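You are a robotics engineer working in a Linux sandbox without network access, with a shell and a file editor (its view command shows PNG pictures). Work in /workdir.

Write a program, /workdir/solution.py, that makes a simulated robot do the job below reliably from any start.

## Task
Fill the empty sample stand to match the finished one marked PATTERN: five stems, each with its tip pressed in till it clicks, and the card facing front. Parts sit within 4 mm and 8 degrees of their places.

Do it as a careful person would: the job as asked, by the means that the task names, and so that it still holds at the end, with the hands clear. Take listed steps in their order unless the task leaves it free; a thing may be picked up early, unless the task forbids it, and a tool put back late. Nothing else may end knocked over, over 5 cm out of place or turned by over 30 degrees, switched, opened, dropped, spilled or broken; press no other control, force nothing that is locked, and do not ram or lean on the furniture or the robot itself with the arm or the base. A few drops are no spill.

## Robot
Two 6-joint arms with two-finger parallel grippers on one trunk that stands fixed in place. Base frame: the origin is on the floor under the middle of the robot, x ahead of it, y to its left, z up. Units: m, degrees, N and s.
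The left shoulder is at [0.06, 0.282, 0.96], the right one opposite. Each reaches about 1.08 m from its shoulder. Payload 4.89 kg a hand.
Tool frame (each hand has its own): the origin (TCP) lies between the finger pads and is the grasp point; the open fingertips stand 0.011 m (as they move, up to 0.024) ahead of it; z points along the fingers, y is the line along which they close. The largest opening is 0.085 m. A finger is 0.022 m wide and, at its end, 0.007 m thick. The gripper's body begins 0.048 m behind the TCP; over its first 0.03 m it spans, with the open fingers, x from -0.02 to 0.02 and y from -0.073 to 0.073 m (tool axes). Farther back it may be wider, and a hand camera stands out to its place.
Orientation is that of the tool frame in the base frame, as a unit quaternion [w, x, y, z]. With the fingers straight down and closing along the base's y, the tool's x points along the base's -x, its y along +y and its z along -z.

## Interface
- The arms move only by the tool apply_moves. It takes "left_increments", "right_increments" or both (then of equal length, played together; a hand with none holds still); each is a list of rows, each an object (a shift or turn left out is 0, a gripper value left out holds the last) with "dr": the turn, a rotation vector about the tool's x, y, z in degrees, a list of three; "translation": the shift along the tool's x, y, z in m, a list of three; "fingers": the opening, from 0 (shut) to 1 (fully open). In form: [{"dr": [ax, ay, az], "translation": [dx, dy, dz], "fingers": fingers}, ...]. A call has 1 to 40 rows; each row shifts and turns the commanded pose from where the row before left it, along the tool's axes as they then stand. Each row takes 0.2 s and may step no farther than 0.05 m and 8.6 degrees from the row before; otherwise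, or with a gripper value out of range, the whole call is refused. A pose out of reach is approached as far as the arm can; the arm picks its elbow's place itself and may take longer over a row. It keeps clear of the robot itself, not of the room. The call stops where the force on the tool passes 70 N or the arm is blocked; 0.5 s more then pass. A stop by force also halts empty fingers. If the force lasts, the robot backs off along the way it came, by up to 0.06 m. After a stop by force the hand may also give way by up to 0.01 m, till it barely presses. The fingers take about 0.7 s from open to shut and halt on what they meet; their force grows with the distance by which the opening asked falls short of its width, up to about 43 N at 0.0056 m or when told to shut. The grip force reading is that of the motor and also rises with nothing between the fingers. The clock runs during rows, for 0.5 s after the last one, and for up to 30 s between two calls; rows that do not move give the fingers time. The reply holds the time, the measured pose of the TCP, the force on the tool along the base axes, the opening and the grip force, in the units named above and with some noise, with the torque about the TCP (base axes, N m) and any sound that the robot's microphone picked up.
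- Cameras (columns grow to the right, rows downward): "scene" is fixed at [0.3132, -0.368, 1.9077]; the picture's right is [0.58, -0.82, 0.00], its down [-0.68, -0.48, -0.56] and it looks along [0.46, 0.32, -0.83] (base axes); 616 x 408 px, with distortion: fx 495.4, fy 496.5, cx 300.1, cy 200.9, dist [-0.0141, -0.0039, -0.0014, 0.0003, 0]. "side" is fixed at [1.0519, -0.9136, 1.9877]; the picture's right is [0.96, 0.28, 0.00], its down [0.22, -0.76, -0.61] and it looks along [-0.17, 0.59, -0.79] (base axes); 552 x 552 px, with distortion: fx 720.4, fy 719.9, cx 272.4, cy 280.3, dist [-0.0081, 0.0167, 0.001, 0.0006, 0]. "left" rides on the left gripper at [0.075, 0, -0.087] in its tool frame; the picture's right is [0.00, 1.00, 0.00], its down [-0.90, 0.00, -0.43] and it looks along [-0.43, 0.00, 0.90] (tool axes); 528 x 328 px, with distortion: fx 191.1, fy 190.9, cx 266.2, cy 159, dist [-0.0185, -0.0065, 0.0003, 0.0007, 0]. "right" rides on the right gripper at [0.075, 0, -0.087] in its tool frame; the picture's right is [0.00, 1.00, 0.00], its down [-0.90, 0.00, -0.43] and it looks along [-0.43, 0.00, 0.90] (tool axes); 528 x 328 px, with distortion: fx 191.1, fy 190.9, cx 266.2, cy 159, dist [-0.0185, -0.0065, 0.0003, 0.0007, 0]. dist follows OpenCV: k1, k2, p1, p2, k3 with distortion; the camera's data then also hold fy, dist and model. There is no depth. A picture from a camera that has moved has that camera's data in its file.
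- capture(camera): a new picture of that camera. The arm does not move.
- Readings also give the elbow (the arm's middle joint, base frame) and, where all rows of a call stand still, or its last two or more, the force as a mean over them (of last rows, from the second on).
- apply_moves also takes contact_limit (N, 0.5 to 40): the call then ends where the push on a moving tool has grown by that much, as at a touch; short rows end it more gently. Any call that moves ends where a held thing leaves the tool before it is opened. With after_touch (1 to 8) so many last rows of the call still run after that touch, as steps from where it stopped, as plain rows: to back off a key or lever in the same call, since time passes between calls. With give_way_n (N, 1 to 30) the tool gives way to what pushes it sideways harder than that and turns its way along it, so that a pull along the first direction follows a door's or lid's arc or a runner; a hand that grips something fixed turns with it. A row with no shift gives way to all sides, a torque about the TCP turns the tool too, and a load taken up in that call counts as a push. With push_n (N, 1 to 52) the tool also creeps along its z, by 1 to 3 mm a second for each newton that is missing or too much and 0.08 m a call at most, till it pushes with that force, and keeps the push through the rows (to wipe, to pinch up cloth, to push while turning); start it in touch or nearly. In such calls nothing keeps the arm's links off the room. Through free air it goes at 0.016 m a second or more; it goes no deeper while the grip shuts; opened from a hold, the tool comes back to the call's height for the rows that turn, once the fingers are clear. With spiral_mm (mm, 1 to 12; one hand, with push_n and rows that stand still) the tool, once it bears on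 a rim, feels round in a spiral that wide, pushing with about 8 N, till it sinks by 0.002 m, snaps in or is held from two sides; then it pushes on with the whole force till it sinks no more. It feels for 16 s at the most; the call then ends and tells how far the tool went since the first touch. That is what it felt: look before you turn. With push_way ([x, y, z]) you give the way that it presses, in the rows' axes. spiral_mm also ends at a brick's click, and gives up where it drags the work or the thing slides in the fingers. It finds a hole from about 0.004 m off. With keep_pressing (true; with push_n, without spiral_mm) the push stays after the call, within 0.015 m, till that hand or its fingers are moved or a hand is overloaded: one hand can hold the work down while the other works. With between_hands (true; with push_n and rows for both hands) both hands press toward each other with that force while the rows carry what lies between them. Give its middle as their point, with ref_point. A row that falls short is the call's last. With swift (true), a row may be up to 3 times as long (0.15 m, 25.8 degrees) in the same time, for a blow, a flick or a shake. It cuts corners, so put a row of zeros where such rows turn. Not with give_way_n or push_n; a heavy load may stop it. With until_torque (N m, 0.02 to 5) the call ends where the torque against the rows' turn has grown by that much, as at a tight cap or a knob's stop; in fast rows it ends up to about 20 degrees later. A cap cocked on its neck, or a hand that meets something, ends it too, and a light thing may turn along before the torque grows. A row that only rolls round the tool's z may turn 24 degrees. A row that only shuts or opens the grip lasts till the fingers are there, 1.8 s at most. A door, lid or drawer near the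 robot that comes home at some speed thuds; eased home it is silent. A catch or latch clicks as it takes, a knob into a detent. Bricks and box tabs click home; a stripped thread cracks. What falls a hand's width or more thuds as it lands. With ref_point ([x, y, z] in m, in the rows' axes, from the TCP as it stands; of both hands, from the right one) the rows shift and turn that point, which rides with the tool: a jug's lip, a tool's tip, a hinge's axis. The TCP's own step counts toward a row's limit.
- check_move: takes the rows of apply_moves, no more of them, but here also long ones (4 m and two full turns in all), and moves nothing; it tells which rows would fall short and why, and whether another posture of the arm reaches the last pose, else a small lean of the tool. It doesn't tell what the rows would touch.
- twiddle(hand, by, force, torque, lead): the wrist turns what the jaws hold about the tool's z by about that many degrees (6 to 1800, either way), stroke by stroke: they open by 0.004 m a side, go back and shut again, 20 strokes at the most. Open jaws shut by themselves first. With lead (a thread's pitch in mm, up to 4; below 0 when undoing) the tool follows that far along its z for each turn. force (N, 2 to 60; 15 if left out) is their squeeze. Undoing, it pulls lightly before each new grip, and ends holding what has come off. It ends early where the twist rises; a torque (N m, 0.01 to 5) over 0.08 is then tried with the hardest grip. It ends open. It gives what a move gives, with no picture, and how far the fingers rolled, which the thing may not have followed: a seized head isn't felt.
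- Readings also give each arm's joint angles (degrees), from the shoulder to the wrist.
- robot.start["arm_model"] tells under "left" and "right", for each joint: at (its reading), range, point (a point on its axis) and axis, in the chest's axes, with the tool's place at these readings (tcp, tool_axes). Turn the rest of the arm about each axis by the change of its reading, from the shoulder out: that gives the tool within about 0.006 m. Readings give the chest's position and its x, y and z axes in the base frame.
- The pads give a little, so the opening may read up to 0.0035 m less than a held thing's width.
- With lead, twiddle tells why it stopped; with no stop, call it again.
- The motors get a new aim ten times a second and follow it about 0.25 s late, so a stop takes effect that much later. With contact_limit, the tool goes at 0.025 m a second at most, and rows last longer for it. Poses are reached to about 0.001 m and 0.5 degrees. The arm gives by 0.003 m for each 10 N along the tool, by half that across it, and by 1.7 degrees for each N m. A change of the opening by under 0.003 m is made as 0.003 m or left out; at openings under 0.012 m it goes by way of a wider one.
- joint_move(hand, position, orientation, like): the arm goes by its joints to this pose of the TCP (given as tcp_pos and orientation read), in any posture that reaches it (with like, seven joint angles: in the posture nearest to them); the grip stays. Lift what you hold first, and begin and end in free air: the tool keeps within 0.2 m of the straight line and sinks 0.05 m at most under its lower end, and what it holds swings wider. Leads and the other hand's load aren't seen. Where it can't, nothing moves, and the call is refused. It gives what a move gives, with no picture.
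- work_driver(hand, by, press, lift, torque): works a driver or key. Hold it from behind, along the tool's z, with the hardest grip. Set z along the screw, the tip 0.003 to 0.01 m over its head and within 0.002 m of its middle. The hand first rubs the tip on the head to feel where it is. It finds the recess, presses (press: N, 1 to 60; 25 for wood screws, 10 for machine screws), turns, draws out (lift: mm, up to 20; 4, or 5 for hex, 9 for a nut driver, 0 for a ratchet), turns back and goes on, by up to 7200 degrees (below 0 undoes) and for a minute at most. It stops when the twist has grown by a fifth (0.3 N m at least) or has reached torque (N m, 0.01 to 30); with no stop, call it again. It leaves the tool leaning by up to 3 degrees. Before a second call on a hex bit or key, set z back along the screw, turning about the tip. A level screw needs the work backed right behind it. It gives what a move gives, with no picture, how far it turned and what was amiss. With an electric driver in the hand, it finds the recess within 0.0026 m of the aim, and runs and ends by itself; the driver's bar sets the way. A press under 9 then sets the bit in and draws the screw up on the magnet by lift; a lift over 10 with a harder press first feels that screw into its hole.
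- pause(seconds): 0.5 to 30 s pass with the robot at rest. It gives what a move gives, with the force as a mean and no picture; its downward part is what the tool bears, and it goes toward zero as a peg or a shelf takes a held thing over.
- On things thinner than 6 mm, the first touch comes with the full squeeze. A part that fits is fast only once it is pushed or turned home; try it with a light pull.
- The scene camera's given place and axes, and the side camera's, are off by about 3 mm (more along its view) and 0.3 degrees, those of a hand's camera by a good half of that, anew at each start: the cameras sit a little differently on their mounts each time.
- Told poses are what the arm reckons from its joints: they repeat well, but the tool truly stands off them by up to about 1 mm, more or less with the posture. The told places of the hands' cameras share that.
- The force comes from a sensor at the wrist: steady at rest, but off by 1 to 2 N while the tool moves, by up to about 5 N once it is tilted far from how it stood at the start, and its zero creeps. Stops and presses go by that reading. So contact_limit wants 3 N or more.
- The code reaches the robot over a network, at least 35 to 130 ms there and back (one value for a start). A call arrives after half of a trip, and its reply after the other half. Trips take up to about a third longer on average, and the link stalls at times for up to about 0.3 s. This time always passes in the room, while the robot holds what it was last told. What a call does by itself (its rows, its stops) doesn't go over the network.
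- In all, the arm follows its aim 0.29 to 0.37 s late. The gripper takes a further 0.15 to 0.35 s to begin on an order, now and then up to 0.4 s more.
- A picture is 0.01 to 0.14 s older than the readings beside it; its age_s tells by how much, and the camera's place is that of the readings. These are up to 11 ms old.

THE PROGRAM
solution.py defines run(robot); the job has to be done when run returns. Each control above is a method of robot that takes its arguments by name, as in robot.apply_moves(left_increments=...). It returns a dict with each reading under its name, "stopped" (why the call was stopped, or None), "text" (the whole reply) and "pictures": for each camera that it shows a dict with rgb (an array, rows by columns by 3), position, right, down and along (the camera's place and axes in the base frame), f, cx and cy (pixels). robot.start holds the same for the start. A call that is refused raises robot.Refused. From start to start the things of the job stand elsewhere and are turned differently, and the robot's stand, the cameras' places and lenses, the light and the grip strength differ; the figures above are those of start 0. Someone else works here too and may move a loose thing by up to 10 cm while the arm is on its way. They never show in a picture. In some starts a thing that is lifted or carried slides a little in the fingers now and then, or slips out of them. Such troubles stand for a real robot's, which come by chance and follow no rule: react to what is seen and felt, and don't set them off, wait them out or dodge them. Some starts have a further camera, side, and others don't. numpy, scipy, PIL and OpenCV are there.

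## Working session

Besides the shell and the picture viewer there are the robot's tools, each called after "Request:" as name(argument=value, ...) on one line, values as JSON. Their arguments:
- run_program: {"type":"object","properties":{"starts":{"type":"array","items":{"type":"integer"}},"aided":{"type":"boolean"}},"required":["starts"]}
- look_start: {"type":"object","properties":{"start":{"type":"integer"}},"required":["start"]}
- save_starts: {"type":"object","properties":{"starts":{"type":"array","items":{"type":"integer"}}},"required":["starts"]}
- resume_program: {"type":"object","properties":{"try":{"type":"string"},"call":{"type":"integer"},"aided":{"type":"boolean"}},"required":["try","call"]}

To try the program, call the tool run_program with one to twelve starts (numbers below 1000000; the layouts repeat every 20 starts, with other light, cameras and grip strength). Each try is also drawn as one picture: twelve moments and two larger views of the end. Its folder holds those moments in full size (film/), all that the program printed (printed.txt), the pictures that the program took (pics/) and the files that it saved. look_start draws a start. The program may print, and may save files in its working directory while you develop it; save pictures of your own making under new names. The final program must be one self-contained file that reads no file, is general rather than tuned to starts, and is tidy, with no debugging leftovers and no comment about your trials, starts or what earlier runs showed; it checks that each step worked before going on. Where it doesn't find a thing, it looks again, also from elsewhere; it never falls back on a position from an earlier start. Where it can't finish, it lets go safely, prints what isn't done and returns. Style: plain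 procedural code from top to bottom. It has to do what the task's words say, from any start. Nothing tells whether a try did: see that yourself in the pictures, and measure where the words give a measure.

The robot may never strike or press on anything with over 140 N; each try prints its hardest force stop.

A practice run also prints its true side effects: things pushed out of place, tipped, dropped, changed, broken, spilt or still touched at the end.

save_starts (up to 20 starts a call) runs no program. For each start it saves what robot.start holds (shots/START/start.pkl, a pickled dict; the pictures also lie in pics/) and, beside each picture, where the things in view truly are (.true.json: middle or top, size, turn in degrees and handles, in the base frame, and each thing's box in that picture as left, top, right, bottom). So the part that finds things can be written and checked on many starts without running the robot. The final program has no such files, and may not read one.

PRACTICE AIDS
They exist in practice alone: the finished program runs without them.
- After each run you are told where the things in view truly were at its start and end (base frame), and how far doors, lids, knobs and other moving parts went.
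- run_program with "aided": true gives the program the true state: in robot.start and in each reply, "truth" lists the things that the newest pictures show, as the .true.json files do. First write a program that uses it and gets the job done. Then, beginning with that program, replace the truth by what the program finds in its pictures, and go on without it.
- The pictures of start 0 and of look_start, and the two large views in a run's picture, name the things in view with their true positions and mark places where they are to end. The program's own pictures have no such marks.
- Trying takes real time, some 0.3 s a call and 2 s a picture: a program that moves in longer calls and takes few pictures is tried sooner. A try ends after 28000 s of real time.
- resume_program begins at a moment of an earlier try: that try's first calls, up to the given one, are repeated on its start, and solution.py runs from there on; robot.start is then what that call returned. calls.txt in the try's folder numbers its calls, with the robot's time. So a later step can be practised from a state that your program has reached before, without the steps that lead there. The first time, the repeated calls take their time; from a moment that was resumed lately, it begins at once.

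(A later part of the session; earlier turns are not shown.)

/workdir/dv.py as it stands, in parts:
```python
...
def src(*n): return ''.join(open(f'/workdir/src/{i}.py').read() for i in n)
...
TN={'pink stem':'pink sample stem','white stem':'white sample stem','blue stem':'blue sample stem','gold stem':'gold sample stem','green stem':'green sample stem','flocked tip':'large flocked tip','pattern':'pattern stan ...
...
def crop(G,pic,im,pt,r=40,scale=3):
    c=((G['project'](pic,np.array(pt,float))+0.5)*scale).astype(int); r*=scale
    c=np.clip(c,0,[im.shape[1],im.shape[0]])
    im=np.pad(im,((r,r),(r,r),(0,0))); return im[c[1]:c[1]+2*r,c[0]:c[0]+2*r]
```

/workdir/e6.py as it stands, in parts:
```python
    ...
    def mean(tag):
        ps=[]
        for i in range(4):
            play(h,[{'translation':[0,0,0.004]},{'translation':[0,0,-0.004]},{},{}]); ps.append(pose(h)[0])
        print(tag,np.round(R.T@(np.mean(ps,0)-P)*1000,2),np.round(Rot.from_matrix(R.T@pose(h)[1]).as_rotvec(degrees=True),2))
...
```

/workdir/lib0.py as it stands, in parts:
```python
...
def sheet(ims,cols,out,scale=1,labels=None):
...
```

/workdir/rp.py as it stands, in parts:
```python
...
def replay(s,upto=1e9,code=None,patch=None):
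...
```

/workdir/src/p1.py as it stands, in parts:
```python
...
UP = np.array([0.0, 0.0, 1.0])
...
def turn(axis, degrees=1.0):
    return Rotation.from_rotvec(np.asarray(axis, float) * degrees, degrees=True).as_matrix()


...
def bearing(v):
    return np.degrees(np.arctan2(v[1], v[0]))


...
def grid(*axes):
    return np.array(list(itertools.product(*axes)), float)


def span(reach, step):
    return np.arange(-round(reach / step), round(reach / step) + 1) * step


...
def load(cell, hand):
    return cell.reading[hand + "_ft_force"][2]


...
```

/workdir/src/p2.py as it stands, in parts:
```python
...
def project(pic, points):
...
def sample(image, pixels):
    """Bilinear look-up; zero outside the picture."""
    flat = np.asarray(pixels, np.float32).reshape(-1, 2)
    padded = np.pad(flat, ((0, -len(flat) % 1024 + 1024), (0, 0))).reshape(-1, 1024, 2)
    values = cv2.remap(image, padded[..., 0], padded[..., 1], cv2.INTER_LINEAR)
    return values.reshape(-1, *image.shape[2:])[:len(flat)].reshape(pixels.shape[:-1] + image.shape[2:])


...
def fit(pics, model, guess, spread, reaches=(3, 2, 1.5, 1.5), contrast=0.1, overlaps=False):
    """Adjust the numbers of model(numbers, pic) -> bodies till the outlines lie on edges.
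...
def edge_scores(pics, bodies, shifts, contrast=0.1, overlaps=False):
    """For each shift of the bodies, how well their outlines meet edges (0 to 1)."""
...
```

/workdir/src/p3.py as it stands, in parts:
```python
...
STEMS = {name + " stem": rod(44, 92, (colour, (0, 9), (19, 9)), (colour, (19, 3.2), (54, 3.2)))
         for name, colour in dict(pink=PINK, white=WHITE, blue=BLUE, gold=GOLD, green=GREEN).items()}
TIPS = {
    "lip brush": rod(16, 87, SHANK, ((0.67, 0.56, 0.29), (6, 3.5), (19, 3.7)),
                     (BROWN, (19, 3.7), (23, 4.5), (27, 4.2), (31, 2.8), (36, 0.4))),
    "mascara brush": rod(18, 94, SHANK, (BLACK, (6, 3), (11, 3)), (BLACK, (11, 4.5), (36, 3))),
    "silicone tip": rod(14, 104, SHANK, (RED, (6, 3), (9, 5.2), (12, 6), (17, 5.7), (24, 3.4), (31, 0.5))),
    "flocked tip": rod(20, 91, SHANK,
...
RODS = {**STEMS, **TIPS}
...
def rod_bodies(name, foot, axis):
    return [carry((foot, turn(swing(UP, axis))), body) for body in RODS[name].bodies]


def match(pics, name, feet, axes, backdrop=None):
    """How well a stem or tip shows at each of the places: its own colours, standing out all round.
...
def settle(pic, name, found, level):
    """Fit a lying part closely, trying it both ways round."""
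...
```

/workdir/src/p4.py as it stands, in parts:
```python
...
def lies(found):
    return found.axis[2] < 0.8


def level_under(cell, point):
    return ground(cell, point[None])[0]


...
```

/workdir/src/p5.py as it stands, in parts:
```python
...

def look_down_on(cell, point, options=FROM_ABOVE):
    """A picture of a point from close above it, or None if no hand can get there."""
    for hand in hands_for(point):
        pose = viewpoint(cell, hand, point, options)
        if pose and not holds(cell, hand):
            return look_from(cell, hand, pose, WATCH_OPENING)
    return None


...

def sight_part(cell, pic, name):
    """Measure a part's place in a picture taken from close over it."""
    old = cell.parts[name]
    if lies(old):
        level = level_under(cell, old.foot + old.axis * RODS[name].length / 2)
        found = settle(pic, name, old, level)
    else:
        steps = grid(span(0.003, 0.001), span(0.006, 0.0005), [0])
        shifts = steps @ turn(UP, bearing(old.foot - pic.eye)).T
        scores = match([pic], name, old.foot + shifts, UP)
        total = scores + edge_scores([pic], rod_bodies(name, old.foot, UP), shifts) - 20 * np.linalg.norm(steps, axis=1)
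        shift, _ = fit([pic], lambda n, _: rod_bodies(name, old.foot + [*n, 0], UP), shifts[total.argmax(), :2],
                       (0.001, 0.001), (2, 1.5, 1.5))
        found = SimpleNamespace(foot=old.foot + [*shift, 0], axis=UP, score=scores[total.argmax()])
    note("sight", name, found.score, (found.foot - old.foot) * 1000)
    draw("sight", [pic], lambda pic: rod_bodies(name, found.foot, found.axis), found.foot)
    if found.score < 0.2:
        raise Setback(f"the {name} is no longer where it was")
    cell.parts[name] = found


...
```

```bash
cd /workdir; cat src/dev.py; cat est.py; cat rp.py; cat mk.sh nt.sh
```

```text
# ================= development wrapper
import pickle,time,traceback
NOTES=[]; SKETCH=[]
def _f(x):
    if isinstance(x,(float,np.floating)): return '%.3f'%x if abs(x)<1 else '%.1f'%x
    if isinstance(x,(list,tuple,np.ndarray)): return '['+' '.join(_f(v) for v in x)+']'
    return str(x)
def note(*a): NOTES.append('%d '%(len(REC.log)-1)+' '.join(_f(x) for x in a))
_note=note
def note(*a):
    _note(*a)
    if a[0]=='SETBACK' and sum('SETBACK' in n for n in NOTES)>=SETBACKS: raise Enough
def draw(tag,pics,model,at): pass
LIMIT=900; SETBACKS=2
def slim(d):
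    if not isinstance(d,dict): return d
    return {**d,'text':d.get('text','')[-300:],'pictures':{c:{k:v for k,v in p.items() if k!='rgb'} for c,p in (d.get('pictures') or {}).items()}}
class Enough(BaseException): pass
class Rec:
    Refused=None
    def __init__(s,r):
        s.r=r; s.Refused=r.Refused; s.log=[]; s.truth={}; s.start=s.strip(r.start); s.log.append(('start',{},r.start))
    def strip(s,d):
        t=d.get('truth')
        if t:
            for x in (t.get('things') if isinstance(t,dict) else t): s.truth[x['name']]=x
        return {k:v for k,v in d.items() if k!='truth'}
    def __getattr__(s,n):
        def f(**k):
            if len(s.log)>LIMIT: raise Enough
            try: d=getattr(s.r,n)(**k)
            except s.Refused as e:
                s.log.append((n,k,str(e))); raise
            s.log.append((n,k,d))
            if d.get('heard') and d['heard']!='snap': note('HEARD',d['heard'])
            return s.strip(d)
        return f
_run=run
def run(robot):
    global REC
    REC=Rec(robot); t=time.time(); c=time.process_time()
    try: _run(REC)
    except Enough: pass
    except Exception: note(traceback.format_exc()); raise
    finally:
        note('END real',time.time()-t,'cpu',time.process_time()-c,'sim',[d['time_s'] for n,k,d in REC.log if isinstance(d,dict) and 'time_s' in d][-1])
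        if type(robot).__name__!='Fake': pickle.dump([(n,k,slim(d)) for n,k,d in REC.log],open('log.pkl','wb')); open('notes.txt','w').write('\n'.join(NOTES)+'\n')
def changes(view, empty):
    """The view with only what has come into it since the empty picture was taken."""
    gain = np.median((view.image + 0.05) / (empty.image + 0.05), axis=(0, 1))
    return SimpleNamespace(**{**vars(view), "image": view.image - gain * empty.image})


def cover_scores(view, name, pose, shifts):
    """For each shift of a stem or tip, the area in square mm of change that it covers, less that of no change."""
    part, axis = RODS[name], pose[1][:, 2]
    sideways = unit(np.cross(axis, pose[0] - view.eye))
    points = pose[0] + part.heights[:, None] * axis + np.multiply.outer(np.outer((-0.6, 0, 0.6), part.radii), sideways)
    pixels = project(view, points + shifts[:, None, None])
    changed = np.tanh(np.linalg.norm(sample(view.image, pixels), axis=-1) ** 2 / 0.1 ** 2)
    return (sample(view.mask, pixels) * (2 * changed - 1) * np.minimum(part.radii, 0.003) * 1000).sum((1, 2))


def sight_held(cell, own, others):
    """Measure the held thing's pose in the hand.  Returns how far that moves its foot."""
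    name, planned, pads_centre = cell.held.name, cell.held.planned, np.array([0, 0, 0.019])
    shifts = grid(span(0.009, 0.001), [0], span(0.009, 0.001))
    trials = []
    for angle in span(20, 4):
        swung = turn([0, 1, 0], angle)
        trial = pads_centre + swung @ (planned[0] - pads_centre), swung @ planned[1]
        scores = -P[0] * np.linalg.norm(shifts, axis=1) - P[1] * abs(angle)
        for views, changed in ((own, False), (others, True)):
            for view in views:
                pose, moves = compose(view.holder, trial), shifts @ view.holder[1].T
                scores += (P[2] if changed else 1) * edge_scores([view], [carry(pose, body) for body in SHAPES[name]], moves) / len(views)
                if changed and name in TIPS:
                    scores += P[3] * np.tanh(cover_scores(view, name, pose, moves) / P[4]) / len(views)
        trials.append((scores.max(), angle, shifted(trial, shifts[scores.argmax()])))
    score, angle, trial = max(trials)

    def model(numbers, view):
        return [carry(compose(view.holder, grip_for(numbers)), body) for body in SHAPES[name]]

    def grip_for(numbers):
        return compose(trial, (numbers[:3], turn(numbers[3:])))

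    spread = (0.001, 0.001, 0.001, 2, 2, 1 if name == "card" else 0.01)
    numbers, support = fit(own + others, model, np.zeros(6), spread, (2.5, 2, 1.5, 1.5))
    return grip_for(numbers), score, support
"""replay a logged run offline"""
from dv import *
import os,sys
np.set_printoptions(precision=3,suppress=True,linewidth=200)
def folder(s):
    return s if isinstance(s,str) and '_' in s and os.path.isdir(s) else sorted(glob.glob(f'runs/*_start{s}'))[-1]
def loadlog(s):
    d=folder(s); L=pickle.load(open(d+'/log.pkl','rb'))
    fs=[f for f in sorted(glob.glob(d+'/pics/*.png'),key=lambda f:int(os.path.basename(f).split('_')[0])) if not os.path.basename(f).startswith('000_')]
    i=0
    for n,k,r in L:
        if not isinstance(r,dict): continue
        for c,p in r['pictures'].items():
            if n=='start': f=d+f'/pics/000_{c}.png'
            else: f=fs[i]; i+=1; assert c in f,(f,c)
            p['rgb']=cv2.imread(f)[...,::-1].copy(); p['file']=f
    return L
class Stop(BaseException): pass
class Fake:
    replay=1
    class Refused(Exception): pass
    def __init__(s,L,upto=1e9): s.L=L; s.i=0; s.start=L[0][2]; s.upto=upto
    def __getattr__(s,n):
        def f(**k):
            s.i+=1
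            if s.i>=min(len(s.L),s.upto) or s.L[s.i][0]!=n or set(s.L[s.i][1])!=set(k): print('replay stops at',s.i); raise Stop
            if isinstance(s.L[s.i][2],str): raise s.Refused(s.L[s.i][2])
            return s.L[s.i][2]
        return f
def replay(s,upto=1e9,code=None,patch=None):
    G={}; exec(compile(code or open(folder(s)+'/solution.py').read(),'sol','exec'),G); G['LIMIT']=1e9; S=G['SKETCH']
    def dr(tag,pics,model,at):
        for p in pics:
            im=draw(G,p,model(p),scale=4); big=cv2.resize(p.mask,None,fx=4,fy=4,interpolation=cv2.INTER_NEAREST)
            im[...,2]=np.where(big>0.5,im[...,2],np.maximum(im[...,2],70))
            S.append((len(G['REC'].log)-1,tag,crop(G,p,im,at+0.008*G['UP'],40,4)))
    G['draw']=dr
    if patch: patch(G)
    try: G['run'](Fake(loadlog(s),upto))
    except Stop: pass
    return G
def show(G,sel=lambda i,t:True,cols=4,n=16):
    S=[x for x in G['SKETCH'] if sel(x[0],x[1])][:n]
    sheet([x[2][::-1,::-1] for x in S],cols,'v/a.png',1,['%d %s'%x[:2] for x in S])
cd /workdir; cat src/p1.py src/p2.py src/p3.py src/p4.py src/p5.py src/dev.py > solution.py; python3 -c "import ast;ast.parse(open(\"solution.py\").read())"; wc -l solution.py
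# nt.sh start [from] [to]: notes with press lines folded
d=$(ls -d runs/*_start$1 | tail -1)
awk -v a=${2:-0} -v b=${3:-9999} '$1>=a && $1<=b { if ($2=="press") {printf "%s/%s%s ", $3,$4,($5=="True"?"!":""); p=1} else { if(p) print ""; p=0; print substr($0,1,190)} }' $d/notes.txt
```

```bash
cd /workdir; cat t19.py; cat grab.py; cat hv.py; cat tb.py; cat dv.py; ls runs | tail -20; ls v | head -80
```

```text
from hv import *
exec(open('est.py').read())
P=eval(sys.argv[1]); both=int(sys.argv[2]); ims=[];tags=[]
np.set_printoptions(precision=1)
for x in loadheld('020_*'):
    if x['name'] not in TIPS: continue
    V=x['views'][:5]; own=[v for v in V if not hasattr(v,'empty')]; oth=[changes(v,v.empty) for v in V if hasattr(v,'empty')]
    if both: oth=[screened([v],finger_bodies(v.holder,x['width']))[0] for v in oth]
    cell=SimpleNamespace(held=SimpleNamespace(name=x['name'],planned=x['planned']))
    g,sc,sup=sight_held(cell,own,oth)
    t=x['truth']; h=x['views'][-1].holder; p=compose(h,g); po=compose(h,x['grip']); L=RODS[x['name']].length
    ax=turn(UP,bearing(h[1][:,2])); 
    e=(carry(p,[0,0,L/2])-t['centre'])@ax*1000; eo=(carry(po,[0,0,L/2])-t['centre'])@ax*1000
    print(x['s'],x['i'],x['name'][:3],x['ok'],x['peck'].ljust(12),'new-old',(p[0]-po[0])@ax*1000,'err',e,'old',eo,'tilt %d/%d'%(np.degrees(np.arccos(min(p[1][2,2],1))),t['tilt']),'%.2f %.2f'%(sc,sup))
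    ims.append(tile(x,x['views'][-1],g,0,30)); tags.append('%s %d'%(x['s'],x['i']))
sheet(ims[:32],8,'v/a.png',0.8,tags)
# collect line-up views of a run for offline work
from rp import *
import copy
run=sys.argv[1]
for s in sys.argv[2:]:
    d=f'runs/{run}_start{s}'; data=[]
    def patch(G):
        sh=G['sight_held']
        def f(cell,views):
            r=sh(cell,views); i=len(G['REC'].log)-1
            if len(views)==3: data.append(None)
            data[-1]=dict(s=s,i=i,name=cell.held.name,hand=cell.held.hand,planned=cell.held.planned,grip=cell.held.grip,views=list(views),width=G['opening'](cell,cell.held.hand))
            return r
        G['sight_held']=f; G['draw']=lambda *a:None
    G=replay(d,patch=patch); L=loadlog(d); N=G['NOTES']
    for x in data:
        T=[things(L[j][2]) for j in (x['i']-1,x['i'])]; n=TN.get(x['name'],x['name'])
        x['truth']=next((t[n] for t in T if n in t),None)
        after=[l for l in N if int(l.split()[0])>x['i']]; end=next((k for k,l in enumerate(after) if l.split()[1] in('goal','sight','settle','SETBACK','END')),len(after))
        pecks=[l for l in after[:end] if l.split()[1]=='peck']; last=after[end-1].split() if end else ['','']
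        x['ok']=(last[1]=='press' and last[-1]=='True') or (last[1]=='lower' and float(last[-1])<4); x['peck']=pecks[-1].split(None,2)[2] if pecks else ''
        for v in x['views']:
            for p in [v]+([v.empty] if hasattr(v,'empty') else []): p.image=p.image.astype(np.float16); p.mask=p.mask.astype(np.uint8)
    pickle.dump(data,open(f'v/held_{run}_{s}.pkl','wb'))
from rp import *
exec(src('p1','p2','p3','p4','p5'))
def note(*a): pass
draw_=globals()['draw']
def loadheld(pat):
    D=[x for f in sorted(glob.glob(f'v/held_{pat}.pkl')) for x in pickle.load(open(f,'rb'))]
    for x in D:
        for v in x['views']:
            for p in [v]+([v.empty] if hasattr(v,'empty') else []): p.image=p.image.astype(np.float32); p.mask=p.mask.astype(np.float32)
    return D
def tile(x,v,grip,diff=False,r=36):
    img=v.raw['rgb']
    if diff:
        g=np.median((v.image+0.05)/(v.empty.image+0.05),axis=(0,1)); img=np.uint8(np.clip(128+(v.image-g*v.empty.image)*250,0,255))
    im=cv2.resize(img,None,fx=4,fy=4,interpolation=cv2.INTER_CUBIC)
    if not diff:
        im=np.uint8(255*(im/255)**0.75)
        pose=compose(v.holder,grip); im=draw_(globals(),v,[carry(pose,b) for b in SHAPES[x['name']]],im,scale=4)
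        big=cv2.resize(v.mask,None,fx=4,fy=4,interpolation=cv2.INTER_NEAREST); cs,_=cv2.findContours(np.uint8(big>0.5),cv2.RETR_LIST,cv2.CHAIN_APPROX_NONE); cv2.drawContours(im,cs,-1,(0,0,255),1)
    return crop(globals(),v,im,carry(v.holder,carry(x['planned'],[0,0,0.013])),r,4)[::-1,::-1]
import glob,sys,re
for f in sorted(glob.glob(f'runs/{sys.argv[1]}*/notes.txt')):
    o=[]; s=h=None; pk=[]
    def flush():
        global s,h,pk
        if h: o.append('%s s%s h%s p%d'%(h[0],s,h[1],len(pk)))
        h=None; pk=[]
    for l in open(f):
        w=l.split()
        if len(w)<3: continue
        nums=lambda x:[round(float(v),1) for v in x.split()]
        br=re.findall(r'\[([^\[\]]*)\]',l)
        if w[1]=='sight': flush(); s=nums(br[0])[:2]
        if w[1]=='held': h=(w[2][:2],nums(br[0])+[round(nums(br[1])[1])])
        if w[1]=='peck': pk.append(1)
    flush(); print(f.split('/')[1][9:],' | '.join(o).replace(', ',' '))
import pickle,numpy as np,cv2,glob
from lib0 import sheet
import lib0
def sv(s):
    d=pickle.load(open(glob.glob(f'runs/*_start{s}/survey.pkl')[-1],'rb')); return d
def tru(s):
    st,th=lib0.load(s%20); 
    for f in glob.glob(f'runs/*_start{100+s%20}/survey.pkl'):
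        d=pickle.load(open(f,'rb'))
        for t in [d['start']['truth']]+[p[4] for p in d['pics']]:
            for x in (t.get('things') if isinstance(t,dict) else t) or []: th.setdefault(x['name'],x)
    return th
def src(*n): return ''.join(open(f'/workdir/src/{i}.py').read() for i in n)
def mkcell(G,d,cal=True):
    from types import SimpleNamespace
    cell=SimpleNamespace(area=(0.70,0.77,-0.45,0.45),spots={},card_in='tip board',reading=d['start'],mounts={},lens_shift={h:np.zeros(3) for h in G['SIDE']},white={h:np.float32([200]*3) for h in G['SIDE']})
    for h in G['SIDE']:
        pose=G['measured'](cell,h); raw=d['startpics'][h]
        cell.mounts[h]=G['local'](pose,raw['position']),np.array([raw['right'],raw['down'],raw['along']])@pose[1]
    pics=[]
    for k,(tag,h,raw,r,t) in enumerate(d['pics']):
        if k==4:
            for hh in G['SIDE']: G['calibrate'](cell,hh,[p for p in pics if p.hand==hh])
            for n in G['LOOKS']: cell.spots[n],sc=G['best_spot'](pics,G['LOOKS'][n],cell.spots.values(),(0.74,0),0.55)
            back=max(cell.spots['tip board'][0]+0.04,cell.spots['pattern'][0]+0.005)
            cell.area=(back-0.21,back+0.07,cell.spots['tip board'][1]-0.25,cell.spots['pattern'][1]+0.2)
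        cell.reading=r; p=G['picture'](cell,h,raw); p.tag=tag; pics.append(p)
    return cell,pics

def logs(s,run='*'):
    return pickle.load(open(sorted(glob.glob(f'runs/{run}_start{s}/log.pkl'))[-1],'rb'))
def things(d):
    t=d.get('truth') if isinstance(d,dict) else None
    return {x['name']:x for x in ((t.get('things') if isinstance(t,dict) else t) or [])} if t else {}
def survey_data(G,s):
    """cell, near pics, survey pics, truth"""
    if s<110:
        cell,p=mkcell(G,sv(s)); return cell,p[:4],p[4:],tru(s)
    L=logs(s,'015'); st=L[0][2]; r=st; T={}; P=[]
    for n,k,d in L:
        for a,b in things(d).items(): T.setdefault(a,b)
        if n=='capture': P.append(('near' if len(P)<4 else 'far',k['camera'],d['pictures'][k['camera']],r,None))
        else: r=d
    cell,p=mkcell(G,{'start':st,'startpics':st['pictures'],'pics':P}); return cell,p[:4],p[4:],T
TN={'pink stem':'pink sample stem','white stem':'white sample stem','blue stem':'blue sample stem','gold stem':'gold sample stem','green stem':'green sample stem','flocked tip':'large flocked tip','pattern':'pattern stand','stand':'empty sample stand','card':'header card'}
def draw(G,pic,bodies,im=None,col=(0,255,0),scale=3):
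    if im is None: im=cv2.resize(pic.raw['rgb'],None,fx=scale,fy=scale,interpolation=cv2.INTER_CUBIC)
    for b in bodies:
        if ((b-pic.eye)@pic.axes[2]).min()<0.005: continue
        q=(G['project'](pic,b)+0.5)*scale-0.5
        cv2.polylines(im,[cv2.convexHull(np.round(q*16).astype(np.int32))],True,col,1,cv2.LINE_AA,4)
    return im
def crop(G,pic,im,pt,r=40,scale=3):
    c=((G['project'](pic,np.array(pt,float))+0.5)*scale).astype(int); r*=scale
    c=np.clip(c,0,[im.shape[1],im.shape[0]])
    im=np.pad(im,((r,r),(r,r),(0,0))); return im[c[1]:c[1]+2*r,c[0]:c[0]+2*r]
015_start115
015_start116
015_start117
015_start118
015_start119
016_start122
017_start122
018_start122
019_start122
019_start123
019_start126
019_start129
020_start120
020_start125
020_start127
020_start131
020_start132
020_start134
020_start135
020_start136
a.png
a100.png
a110.png
a118.png
b.png
cell100.pkl
cell101.pkl
cell102.pkl
cell103.pkl
cell104.pkl
cell105.pkl
cell106.pkl
cell107.pkl
cell108.pkl
cell109.pkl
cell110.pkl
cell111.pkl
cell112.pkl
cell113.pkl
cell114.pkl
cell115.pkl
cell116.pkl
cell117.pkl
cell118.pkl
cell119.pkl
held_020_120.pkl
held_020_125.pkl
held_020_127.pkl
held_020_131.pkl
held_020_132.pkl
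held_020_134.pkl
held_020_135.pkl
held_020_136.pkl
o0.png
o1.png
o1.txt
o2
o2.png
o2.txt
o3.png
spots.pkl
```

```bash
cd /workdir; python3 tb.py 020; cat runs/020_start120/printed.txt | head; ls runs/020_start120
```

```text
120 pi s[0.7 -0.9] h[-1.3 0.3 1.2 1] p1 | wh s[3.0 -0.2] h[-4.2 -0.3 1.6 1] p1 | bl s[2.1 -0.9] h[-3.0 -0.2 0.7 2] p1 | go s[2.9 -0.2] h[-3.8 -0.3 1.4 -2] p4 | gr s[1.7 -0.5] h[-3.7 -0.2 1.2 2] p1 | ma s[6.1 -2.8] h[0.1 0.1 -0.5 -1] p1 | si s[-0.6 0.8] h[-0.6 0.1 1.6 -8] p1
125 pi s[2.9 -0.1] h[-2.0 -0.1 0.5 0] p1 | wh s[2.6 0.2] h[-2.3 -0.5 0.6 0] p1 | bl s[4.1 -1.1] h[-3.6 0.3 1.1 0] p3 | go s[1.8 -0.1] h[-0.3 -0.2 0.8 0] p1 | gr s[1.8 -0.4] h[-1.6 -0.2 0.6 0] p4 | ma s[0.5 0.5] h[-2.7 0.1 0.3 1] p1 | si s[0.6 -0.2] h[-1.8 0.3 0.7 -1] p1 | fl s[2.1 0.1] h[-0.3 0.2 0.1 -1] p2 | st s[0.4 0.2] h[0.1 0.6 0.3 0] p1 | li s[1.0 1.5] h[-1.8 -0.1 1.1 0] p1 | ca s[0.0 0.0] h[-2.0 0.8 1.9 1] p9
127 pi s[0.6 0.3] h[-0.4 -0.2 0.4 0] p1 | wh s[2.7 0.6] h[-1.9 -0.0 0.1 0] p1 | bl s[1.2 -0.3] h[-0.4 -0.1 0.5 0] p1 | go s[0.5 0.3] h[0.6 0.1 1.0 0] p1 | gr s[1.5 0.1] h[-0.5 0.1 0.9 -1] p3 | ma s[3.6 1.0] h[-0.5 0.5 1.1 -4] p1 | fl s[2.9 -0.5] h[0.1 0.0 0.3 3] p2 | st s[1.3 0.1] h[-1.1 0.7 1.5 0] p1
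131 pi s[3.4 -0.5] h[-2.9 0.3 0.1 1] p1 | wh s[1.0 0.1] h[-0.8 0.2 0.8 0] p1 | bl s[1.4 -0.5] h[-0.5 -0.1 -0.0 1] p1 | go s[1.6 -0.2] h[-1.2 0.2 -0.5 0] p1 | gr s[2.9 -0.5] h[-3.2 0.2 0.1 0] p1 | ma s[0.0 -0.5] h[0.4 -0.7 0.1 1] p1 | si s[2.8 0.2] h[-3.5 0.6 0.3 0] p1 | fl s[2.1 -0.3] h[-1.7 0.1 -0.1 0] p1 | st s[0.3 0.0] h[-0.5 0.4 0.4 -1] p1 | li s[-0.1 0.8] h[-0.7 0.3 1.0 -3] p1 | ca s[-0.0 -0.0] h[-1.0 0.3 -0.9 0] p1
132 pi s[2.6 0.1] h[-1.1 -0.1 0.9 -1] p1 | wh s[0.3 0.8] h[1.6 -0.1 -0.3 1] p1 | bl s[1.6 -0.3] h[-0.2 -0.3 0.1 0] p1 | go s[2.1 0.5] h[-0.9 -0.2 -0.2 0] p1
134 pi s[0.2 -0.4] h[-0.6 0.0 0.4 1] p1 | wh s[2.8 0.0] h[-3.4 0.4 0.8 0] p1 | bl s[2.4 -0.7] h[-1.9 0.3 0.8 -1] p1 | go s[1.4 -0.3] h[-1.6 0.5 1.8 0] p1 | gr s[1.9 -0.2] h[-3.0 0.4 1.3 1] p1 | ma s[0.9 1.7] h[-2.0 0.2 1.4 1] p1 | si s[-0.6 -0.1] h[-1.5 0.1 0.3 -1] p1 | fl s[3.6 -0.9] h[-1.3 0.1 0.2 0] p2 | st s[0.9 -0.2] h[-1.1 -0.3 0.7 0] p1 | li s[0.0 0.9] h[-1.4 -0.3 -0.1 0] p1 | ca s[0.0 0.0] h[-0.1 -3.6 -0.5 0] p1
135 pi s[0.4 -0.4] h[-0.7 -0.0 -0.1 0] p1 | wh s[2.4 0.3] h[-1.9 -0.1 0.8 -1] p1 | bl s[1.2 -0.6] h[-2.3 -0.1 -0.4 3] p1 | go s[1.0 -0.1] h[-0.9 -0.1 0.3 0] p1 | gr s[1.4 -0.1] h[-1.4 -0.2 1.3 0] p1 | ma s[1.7 1.8] h[-3.2 -0.5 1.6 2] p1 | si s[0.8 -1.5] h[-2.0 -0.2 0.1 0] p1 | fl s[3.2 -0.7] h[2.8 0.1 -1.1 0] p26
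136 pi s[1.3 -0.5] h[-0.3 -0.2 0.6 0] p1 | wh s[3.2 -0.0] h[-2.2 -0.3 0.4 0] p3 | bl s[2.2 -0.8] h[-1.6 -0.1 0.3 0] p1 | go s[1.6 -0.4] h[-1.4 -0.3 -0.0 1] p1 | gr s[-2.2 -0.6] h[2.8 -0.3 0.2 -1] p1 | ma s[1.0 0.0] h[-2.5 0.3 0.7 0] p3 | si s[0.8 -0.8] h[-2.0 0.6 1.3 -4] p1 | fl s[2.7 1.4] h[-3.8 -0.3 0.6 8] p3 | st s[0.9 0.4] h[-1.0 -0.3 -0.1 0] p1 | li s[1.3 2.2] h[-0.7 -0.3 0.9 -2] p1 | ca s[0.0 0.0] h[0.3 -1.5 0.1 0] p1
Setback: the right hand's move was cut short: stopped in row 18 (right hand): the held thing left the tool; the commanded pose is now the measured one
Setback: the place for the flocked tip is no longer where it was
calls.txt
film
film.png
log.pkl
notes.txt
pics
printed.txt
solution.py
```

View /workdir/runs/020_start125/film.png

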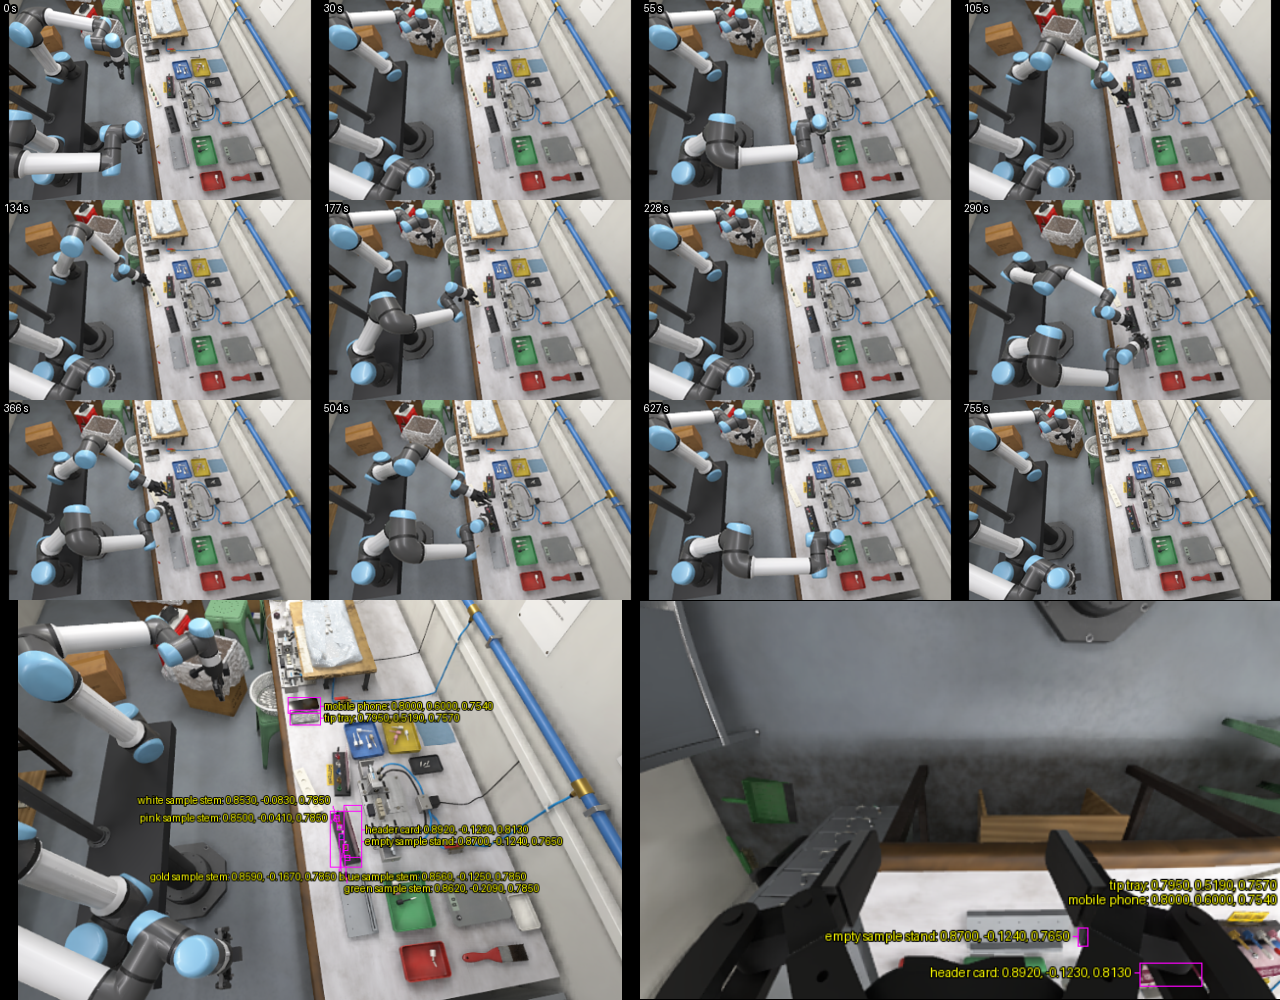

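```bash
cd /workdir; sh nt.sh 125 | tail -45
```

```text
304 sight lip brush 0.781 [0.965 1.5 0.000]
307 pick lip brush right True -0.785
309 width 0.007
314 goal lip brush 0.451 0.578 [0.902 0.695 0.512] [-0.251 0.171 0.000] [-0.574 0.032 -0.656]
317 held lip brush 0.715 0 0.838 [-2.0 -0.141 1.0] [-0.112 0.652 -0.000]
320 held lip brush 0.672 0 0.850 [-1.8 -0.148 1.1] [-0.122 0.549 -0.000]
321 peck [0 0]
2.7/5.2 3.8/4.7 4.7/4.5 6.1/4.1 6.7/3.1 7.5/2.7 8.9/2.1 6.2/-0.829! 
335 sight card 0.765 [0.001 0.000 0.087]
338 pick card right False -0.100
339 width 0.002
344 goal card 0.690 0.927 [-0.124 -0.108 -1.0] [-0.281 0.047 0.080] [-1.3 -0.291 -1.3]
347 held card 0.747 0 0.784 [-1.3 0.238 1.3] [-0.281 0.634 -0.039]
350 held card 0.758 0 0.854 [-1.9 0.651 1.8] [-0.757 1.0 -0.043]
353 held card 0.739 0 0.802 [-2.0 0.805 1.7] [-0.731 1.1 -0.025]
354 peck [0 0]
355 lower True 13.0
357 peck [1.3 0]
358 lower True 14.8
360 peck [-1.3 0]
361 lower True 4.2
365 goal card 0.689 0.941 [-0.087 -0.022 -0.650] [-0.243 0.074 0.050] [-1.4 -0.312 -1.5]
368 held card 0.748 0 0.856 [-1.9 1.1 2.0] [-0.840 1.1 -0.052]
371 held card 0.757 0 0.846 [-2.0 1.2 2.2] [-0.934 1.1 -0.047]
372 peck [0 0]
373 lower True 4.7
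375 peck [0.600 1.2]
376 lower True 11.9
378 peck [-0.600 -1.2]
379 lower True 14.6
381 peck [-0.600 1.2]
382 lower True 4.6
384 peck [0.600 -1.2]
385 lower True 16.2
389 goal card 0.696 0.964 [-0.137 -0.084 -0.832] [-0.230 0.054 0.091] [-1.2 -0.023 -1.4]
392 held card 0.744 0 0.821 [-1.9 0.733 1.8] [-0.724 1.0 -0.041]
395 held card 0.754 0 0.836 [-2.0 0.836 1.9] [-0.702 1.0 -0.045]
396 peck [0 0]
397 lower True 3.2
417 spot pattern [0.911 0.173 -7.5] 2.0 0.785
417 spot stand [0.870 -0.125 3.8] 0.545 0.906
417 spot tip board [0.865 -0.381 -0.162] 0 0.630
417 spot stem board [0.751 0.111 14.2] 0 0.632
417 standing [[pink stem 0.507] [white stem 0.482] [blue stem 0.552] [gold stem 0.454] [green stem 0.464] [lip brush 0.490] [mascara brush 0.513] [silicone tip 0.786] [flocked tip 0.780] [st
418 END real 365.0 cpu 28.3 sim 755.3
```

```bash
cd /workdir; for d in runs/020*; do echo -n "$d: "; awk '$2=="peck"{p=$3" "$4} $2=="lower"{printf "%s%s ", (p=="[0 0]"?"|":p), $4}' $d/notes.txt; echo; done; for s in 125 127 134 136; do sh nt.sh $s | grep -B3 -A4 'peck \[1.3' | grep -v '^--' | cut -c1-130 | grep -v held | grep -v lower| head -24; done
```

```text
runs/020_start120: |1.8 |1.6 |1.4 |10.6 [1.3 0]11.1 [-1.3 0]10.5 |1.3 |1.4 
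runs/020_start125: |1.3 |1.3 |10.3 [1.3 0]11.7 [-1.3 0]0.603 |1.4 |10.5 [1.3 0]11.1 [-1.3 0]10.7 |1.1 |13.0 [1.3 0]14.8 [-1.3 0]4.2 |4.7 [0.600 1.2]11.9 [-0.600 -1.2]14.6 [-0.600 1.2]4.6 [0.600 -1.2]16.2 |3.2 
runs/020_start127: |0.929 |0.367 |1.1 |1.0 |10.1 [1.3 0]11.1 [-1.3 0]1.2 
runs/020_start131: |0.942 |0.719 |0.771 |1.0 |0.835 |0.648 
runs/020_start132: |1.1 |1.4 |1.4 |0.964 
runs/020_start134: |1.5 |1.4 |1.6 |1.1 |1.3 |0.127 
runs/020_start135: |0.898 |1.0 |1.2 |0.996 |1.2 
runs/020_start136: |1.3 |10.1 [1.3 0]10.1 [-1.3 0]1.1 |0.827 |0.922 |1.2 |0.756 
97 peck [0 0]
100 peck [1.3 0]
103 peck [-1.3 0]
109 sight gold stem 0.467 [1.8 -0.092 0.000]
146 peck [0 0]
149 peck [1.3 0]
152 peck [-1.3 0]
157 goal green stem 0.515 0.814 [0.105 -0.312 -0.492] [-0.015 0.015 -0.008] [0.949 0.235 0.510]
253 peck [0 0]
1.9/5.0 3.9/4.9 5.7/5.0 7.2/4.9 9.3/4.9 
261 peck [1.3 0]
2.2/4.8 3.3/4.3 5.1/3.7 5.7/3.6 6.4/2.7 7.1/2.3 8.7/1.5 6.8/-1.4! 
275 sight steel ball tip 0.478 [0.421 0.161 0.000]
278 pick steel ball tip right False 0.231
279 width 0.012
354 peck [0 0]
357 peck [1.3 0]
360 peck [-1.3 0]
365 goal card 0.689 0.941 [-0.087 -0.022 -0.650] [-0.243 0.074 0.050] [-1.4 -0.312 -1.5]
178 peck [0 0]
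181 peck [1.3 0]
184 peck [-1.3 0]
190 settle mascara brush [[1.0 0.174] [0.856 0.143]]
325 peck [0 0]
3.3/5.7 5.6/5.6 7.5/5.6 9.6/5.5 
332 peck [1.3 0]
3.2/4.9 3.9/4.6 5.5/4.3 6.3/3.7 7.5/2.8 9.2/2.2 9.8/2.0 7.3/-0.646! 
346 sight steel ball tip 0.419 [1.3 0.148 0.000]
349 pick steel ball tip right False -0.569
350 width 0.012
225 peck [0 0]
3.6/5.9 5.1/5.8 6.7/5.8 8.5/5.6 
232 peck [1.3 0]
3.4/5.2 4.7/4.8 5.5/4.5 6.2/3.6 7.7/3.0 8.8/2.6 6.7/-0.272! 
245 sight steel ball tip 0.506 [0.858 -0.190 0.000]
248 pick steel ball tip right False 0.031
249 width 0.012
75 peck [0 0]
78 peck [1.3 0]
81 peck [-1.3 0]
86 sight blue stem 0.562 [2.2 -0.773 0.000]
167 peck [0 0]
4.0/5.3 5.8/5.2 7.8/5.2 9.9/5.1 
174 peck [1.3 0]
4.2/5.5 6.1/5.4 8.4/5.3 
180 peck [-1.3 0]
3.6/4.6 4.5/4.4 6.3/3.9 6.6/3.0 7.8/2.6 9.4/1.9 7.8/-0.869! 
193 settle silicone tip [[1.0 0.873] [0.936 0.735]]
245 peck [0 0]
4.0/5.7 5.8/5.7 10.0/5.5 
251 peck [1.3 0]
3.9/5.9 6.0/5.9 8.0/5.8 12.0/5.6 
258 peck [-1.3 0]
4.4/4.9 5.2/4.7 6.7/4.1 7.5/3.2 8.7/2.8 10.8/2.3 9.0/-0.547! 
271 sight steel ball tip 0.411 [0.935 0.389 0.000]
```

```bash
cd /workdir; cp -r src src_old3; cat > grab2.py <<'E'
# collect hover and close-look pictures with the truth
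from rp import *
run=sys.argv[1]
for s in sys.argv[2:]:
    d=f'runs/{run}_start{s}'; data=[]
    def patch(G):
        sp=G['sight_part']; ld=G['look_down_on']
        def snap(cell): return dict(spots=dict(cell.spots),parts=dict(cell.parts),area=cell.area,card_in=cell.card_in)
        def f(cell,pic,name):
            data.append(dict(s=s,i=len(G['REC'].log)-1,kind='hover',name=name,pic=pic,cell=snap(cell),T=dict(G['REC'].truth))); return sp(cell,pic,name)
        def g(cell,point,*a):
            pic=ld(cell,point,*a)
            if pic and not a: data.append(dict(s=s,i=len(G['REC'].log)-1,kind='close',point=point,pic=pic,cell=snap(cell),T=dict(G['REC'].truth)))
            return pic
        G['sight_part']=f; G['look_down_on']=g; G['draw']=lambda *a:None; G['sight_held']=G['sight_held']
    G=replay(d,patch=patch)
    for x in data: p=x['pic']; p.image=p.image.astype(np.float16); p.mask=p.mask.astype(np.uint8)
    pickle.dump(data,open(f'v/part_{run}_{s}.pkl','wb'))
E
(python3 grab2.py 020 120 125 127 131 & python3 grab2.py 020 132 134 135 136; wait) 2>&1 | tail; ls -la v/part*; python3 - <<'E'
import pickle
D=pickle.load(open('/workdir/v/part_020_127.pkl','rb')); print(D[0]['T']['mascara brush']); print(D[0]['T']['header card'])
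E
```

```text
The stand matches the pattern.
Setback: the flocked tip would not go in
Setback: the flocked tip would not go in
The stand matches the pattern.
Setback: the right hand's move was cut short: stopped in row 18 (right hand): the held thing left the tool; the commanded pose is now the measured one
Setback: the place for the flocked tip is no longer where it was
The stand matches the pattern.
Setback: the mascara brush is no longer where it was
Setback: the lip brush could not be made out clearly
The stand matches the pattern.
-rw-r--r-- 1 agent agent 38193255 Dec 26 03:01 v/part_020_120.pkl
-rw-r--r-- 1 agent agent 22571559 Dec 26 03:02 v/part_020_125.pkl
-rw-r--r-- 1 agent agent 32986798 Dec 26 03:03 v/part_020_127.pkl
-rw-r--r-- 1 agent agent 22570764 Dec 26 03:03 v/part_020_131.pkl
-rw-r--r-- 1 agent agent 20836521 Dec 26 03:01 v/part_020_132.pkl
-rw-r--r-- 1 agent agent 24304859 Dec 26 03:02 v/part_020_134.pkl
-rw-r--r-- 1 agent agent 24306812 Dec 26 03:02 v/part_020_135.pkl
-rw-r--r-- 1 agent agent 22570070 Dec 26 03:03 v/part_020_136.pkl
{'name': 'mascara brush', 'centre': [0.607, -0.06, 0.754], 'size': [0.011, 0.011, 0.036], 'yaw': 154.0, 'tilt': 94, 'foot_top_z': [0.746, 0.763]}
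{'name': 'header card', 'centre': [0.706, -0.18, 0.808], 'size': [0.19, 0.002, 0.088], 'yaw': -90.0, 'tilt': 0, 'foot_top_z': [0.764, 0.852]}
```

```bash
cd /workdir; cat > pv.py <<'E'
from rp import *
exec(src('p1','p2','p3','p4','p5'))
def note(*a): pass
draw_=globals()['draw']
def draw(*a): pass
def loadparts(pat):
    D=[x for f in sorted(glob.glob(f'v/part_{pat}.pkl')) for x in pickle.load(open(f,'rb'))]
    for x in D:
        p=x['pic']; p.image=p.image.astype(np.float32); p.mask=p.mask.astype(np.float32); x['cell']=SimpleNamespace(**x['cell'],held=None)
    return D
def tr(x,n): return x['T'].get(TN.get(n,n))
def ptile(p,bodies,at,r=30):
    im=cv2.resize(p.raw['rgb'],None,fx=4,fy=4,interpolation=cv2.INTER_CUBIC)
    im=draw_(globals(),p,bodies,im,scale=4)
    return crop(globals(),p,im,at,r,4)[::-1,::-1]
E
cat > t20.py <<'E'
from pv import *
np.set_printoptions(precision=1)
ims=[];tags=[];E={}
for x in loadparts('020_*'):
    if x['kind']!='hover': continue
    name=x['name']; old=x['cell'].parts[name]; pic=x['pic']; t=tr(x,name)
    if lies(old) or t['tilt']>10: continue
    level=level_under(x['cell'],old.foot); ax=turn(UP,bearing(old.foot-pic.eye))
    true=np.array(t['centre'])-RODS[name].length/2*UP
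    def bodies(n): return [np.maximum(b,[-9,-9,level]) for b in rod_bodies(name,old.foot+[*n,0],UP)]
    steps = grid(span(0.003, 0.001), span(0.006, 0.0005), [0]); shifts = steps @ ax.T
    scores = match([pic], name, old.foot + shifts, UP)
    total = scores + edge_scores([pic], bodies([0,0]), shifts) - 40 * np.linalg.norm(steps, axis=1)
    shift, sup = fit([pic], lambda n, _: bodies(n), shifts[total.argmax(), :2],(0.001, 0.001), (2, 1.5, 1.5))
    e0=(old.foot-true)@ax*1000; e1=(old.foot+[*shift,0]-true)@ax*1000
    E.setdefault(name if name in TIPS else 'stem',[]).append([*e0,*e1[:2]])
    if abs(e1[:2]).max()>1.8: ims.append(ptile(pic,bodies(shift),old.foot+0.02*UP)); tags.append('%s %.1f'%(x['s'],e1[0]))
for k,v in E.items(): print(k,len(v),np.mean(v,0),np.std(v,0),np.abs(v).max(0))
sheet(ims[:18],6,'v/a.png',0.8,tags)
E
python3 t20.py
```

```text
stem 40 [-1.   0.   0.  -2.  -0.2] [0.7 0.6 0.  1.2 0.5] [2.8 1.3 0.  3.9 1.3]
flocked tip 7 [ 0.3 -0.2 -0.1  1.5 -0.4] [1.4 0.6 0.3 1.1 0.4] [3.5 0.7 1.  3.8 1. ]
steel ball tip 5 [-0.2 -0.4 -0.   0.7 -0.3] [0.6 0.6 0.  0.8 0.5] [0.9 0.8 0.  2.3 0.7]
silicone tip 1 [ 0.4 -0.8  0.5  2.4 -1.3] [0. 0. 0. 0. 0.] [0.4 0.8 0.5 2.4 1.3]
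```

```bash
cd /workdir; cat > t20.py <<'E'
from pv import *
np.set_printoptions(precision=1)
E={}
for x in loadparts('020_*'):
    if x['kind']!='hover': continue
    name=x['name']; old=x['cell'].parts[name]; pic=x['pic']; t=tr(x,name)
    if lies(old) or t['tilt']>3: continue
    ax=turn(UP,bearing(old.foot-pic.eye))
    true=np.array(t['centre'])-RODS[name].length/2*UP
    steps = grid(span(0.004, 0.001), span(0.006, 0.0005), [0]); shifts = steps @ ax.T
    scores = match([pic], name, old.foot + shifts, UP)
    tot = scores + edge_scores([pic], rod_bodies(name,old.foot,UP), shifts)
    for pen in (20,50,100,200,1000):
        k=np.argmax(tot-np.abs(steps)@[pen,15,0])
        E.setdefault((name in TIPS,pen),[]).append([*((old.foot+shifts[k]-true)@ax*1000)[:2],scores[k]*10])
for k,v in sorted(E.items()): print(k,len(v),np.mean(v,0),np.std(v,0),np.abs(v).max(0),np.min(v,0)[2])
E
python3 t20.py
cat > t21.py <<'E'
from pv import *
ims=[];tags=[]
for x in loadparts('020_*'):
    if x['kind']!='hover': continue
    name=x['name']; old=x['cell'].parts[name]; pic=x['pic']; t=tr(x,name)
    if not lies(old): continue
    f=settle(pic,name,old,level_under(x['cell'],old.foot))
    if f.score<0.45: ims.append(ptile(pic,[],old.foot+0.018*old.axis,36)); tags.append('%s %.2f %.2f'%(x['s'],f.score,f.sharp))
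sheet(ims[:18],6,'v/a.png',0.7,tags)
E
python3 t21.py
```

```text
(False, 20) 40 [ 0.1 -0.2  6.1] [1.9 0.5 1. ] [5.  1.3 8.4] 4.337829020943729
(False, 50) 40 [-0.5 -0.2  6.1] [1.3 0.5 0.8] [4.8 1.3 8. ] 4.50965987837716
(False, 100) 40 [-1.  -0.2  6. ] [0.7 0.5 0.7] [2.8 1.3 7.5] 4.560922429300922
(False, 200) 40 [-1.  -0.2  6. ] [0.7 0.5 0.7] [2.8 1.3 7.5] 4.560922429300922
(False, 1000) 40 [-1.  -0.2  6. ] [0.7 0.5 0.7] [2.8 1.3 7.5] 4.560922429300922
(True, 20) 12 [ 1.4 -0.3  3.8] [2.  0.7 0.9] [4.6 1.3 5.4] 2.5614496670009723
(True, 50) 12 [-0.2 -0.5  3.5] [0.7 0.8 1.1] [1.4 1.7 5.2] 2.0554151448846083
(True, 100) 12 [-0.2 -0.5  3.5] [0.6 0.8 1.1] [0.9 1.7 5.1] 2.0554151448846083
(True, 200) 12 [-0.2 -0.5  3.5] [0.6 0.8 1.1] [0.9 1.7 5.1] 2.0554151448846083
(True, 1000) 12 [-0.2 -0.5  3.5] [0.6 0.8 1.1] [0.9 1.7 5.1] 2.0554151448846083
```

View /workdir/v/a.png

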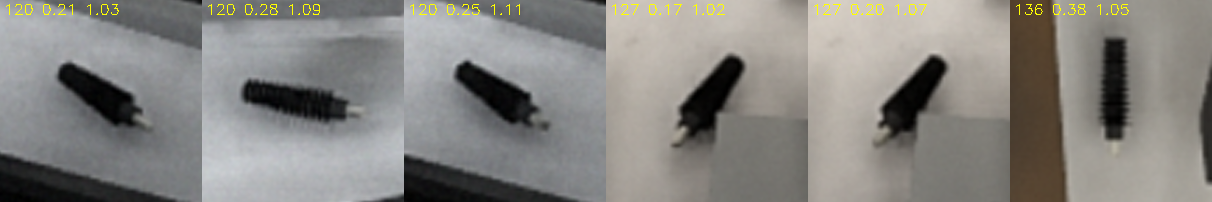

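```bash
cd /workdir; cat > t22.py <<'E'
from pv import *
np.set_printoptions(precision=2)
C={}
def inner(pic,name,foot,axis):
    part=RODS[name]; c=foot+part.heights[:,None]*axis; s=np.cross(axis,c-pic.eye); s/=np.linalg.norm(s,axis=1)[:,None]
    return np.mean([sample(pic.image,project(pic,c+k*s*part.radii[:,None])) for k in(-.45,.45)],0)
for x in loadparts('020_*'):
    if x['kind']!='hover': continue
    name=x['name']; old=x['cell'].parts[name]; pic=x['pic']
    f=settle(pic,name,old,level_under(x['cell'],old.foot)) if lies(old) else old
    if name in STEMS: continue
    col=inner(pic,name,f.foot,f.axis); h=RODS[name].heights
    C.setdefault((name,lies(old)),[]).append((x['s'],np.median(col[(h>0.008)&(h<0.017)],0),np.median(col[(h>0.02)&(h<h[-1]-0.003)],0),match([pic],name,f.foot[None],f.axis)[0]))
for k,v in sorted(C.items()):
    print(k,RODS[k[0]].colours[7],RODS[k[0]].colours[-2])
    for r in v[:8]: print('   ',r[0],r[1],r[2],'%.2f'%r[3])
E
python3 t22.py
```

```text
('flocked tip', np.False_) [1.02 1.   0.95] [1.02 1.   0.95]
    120 [0.58 0.59 0.58] [0.78 0.78 0.75] 0.24
    125 [0.59 0.57 0.54] [0.76 0.73 0.7 ] 0.19
    127 [0.43 0.43 0.41] [0.64 0.64 0.6 ] 0.20
    131 [0.52 0.52 0.5 ] [0.74 0.74 0.71] 0.19
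    134 [0.54 0.55 0.52] [0.74 0.74 0.71] 0.23
    135 [0.53 0.54 0.52] [0.74 0.74 0.71] 0.22
    136 [0.5  0.51 0.48] [0.7  0.7  0.66] 0.22
('lip brush', np.True_) [0.67 0.56 0.29] [0.62 0.4  0.25]
    125 [0.72 0.59 0.28] [0.47 0.31 0.21] 0.78
    127 [0.63 0.49 0.16] [0.45 0.29 0.19] 0.61
    127 [0.65 0.5  0.16] [0.45 0.3  0.2 ] 0.63
    127 [0.65 0.5  0.17] [0.47 0.31 0.21] 0.65
    131 [0.83 0.7  0.4 ] [0.49 0.32 0.22] 0.75
    134 [0.58 0.45 0.17] [0.56 0.37 0.25] 0.66
    134 [0.67 0.55 0.27] [0.48 0.32 0.21] 0.76
    136 [0.72 0.57 0.22] [0.48 0.32 0.22] 0.73
('mascara brush', np.True_) [0.22 0.22 0.22] [0.22 0.22 0.22]
    120 [0.05 0.05 0.05] [0.05 0.05 0.06] 0.21
    120 [0.08 0.08 0.09] [0.06 0.06 0.06] 0.28
    120 [0.07 0.07 0.07] [0.05 0.05 0.05] 0.25
    120 [0.12 0.13 0.13] [0.14 0.14 0.14] 0.64
    125 [0.11 0.1  0.1 ] [0.13 0.12 0.12] 0.50
    127 [0.05 0.05 0.05] [0.02 0.02 0.02] 0.17
    127 [0.08 0.07 0.07] [0.03 0.03 0.02] 0.20
    127 [0.15 0.14 0.14] [0.14 0.13 0.13] 0.61
('silicone tip', np.False_) [0.82 0.2  0.19] [0.82 0.2  0.19]
    131 [0.44 0.11 0.1 ] [0.65 0.17 0.15] 0.51
('silicone tip', np.True_) [0.82 0.2  0.19] [0.82 0.2  0.19]
    120 [0.77 0.2  0.19] [0.63 0.16 0.14] 0.84
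    120 [0.9  0.26 0.25] [0.69 0.19 0.18] 0.79
    125 [0.8  0.22 0.2 ] [0.82 0.23 0.21] 0.82
    134 [0.82 0.25 0.23] [0.69 0.19 0.18] 0.76
    135 [0.78 0.22 0.2 ] [0.67 0.18 0.17] 0.84
    136 [0.85 0.23 0.2 ] [0.75 0.2  0.18] 0.87
('steel ball tip', np.False_) [0.62 0.62 0.6 ] [0.62 0.62 0.6 ]
    125 [0.42 0.44 0.46] [0.59 0.6  0.59] 0.44
    127 [0.38 0.4  0.41] [0.51 0.52 0.52] 0.42
    131 [0.41 0.43 0.44] [0.6  0.61 0.61] 0.41
    134 [0.42 0.44 0.45] [0.54 0.56 0.55] 0.51
    136 [0.42 0.44 0.45] [0.58 0.6  0.6 ] 0.41
```

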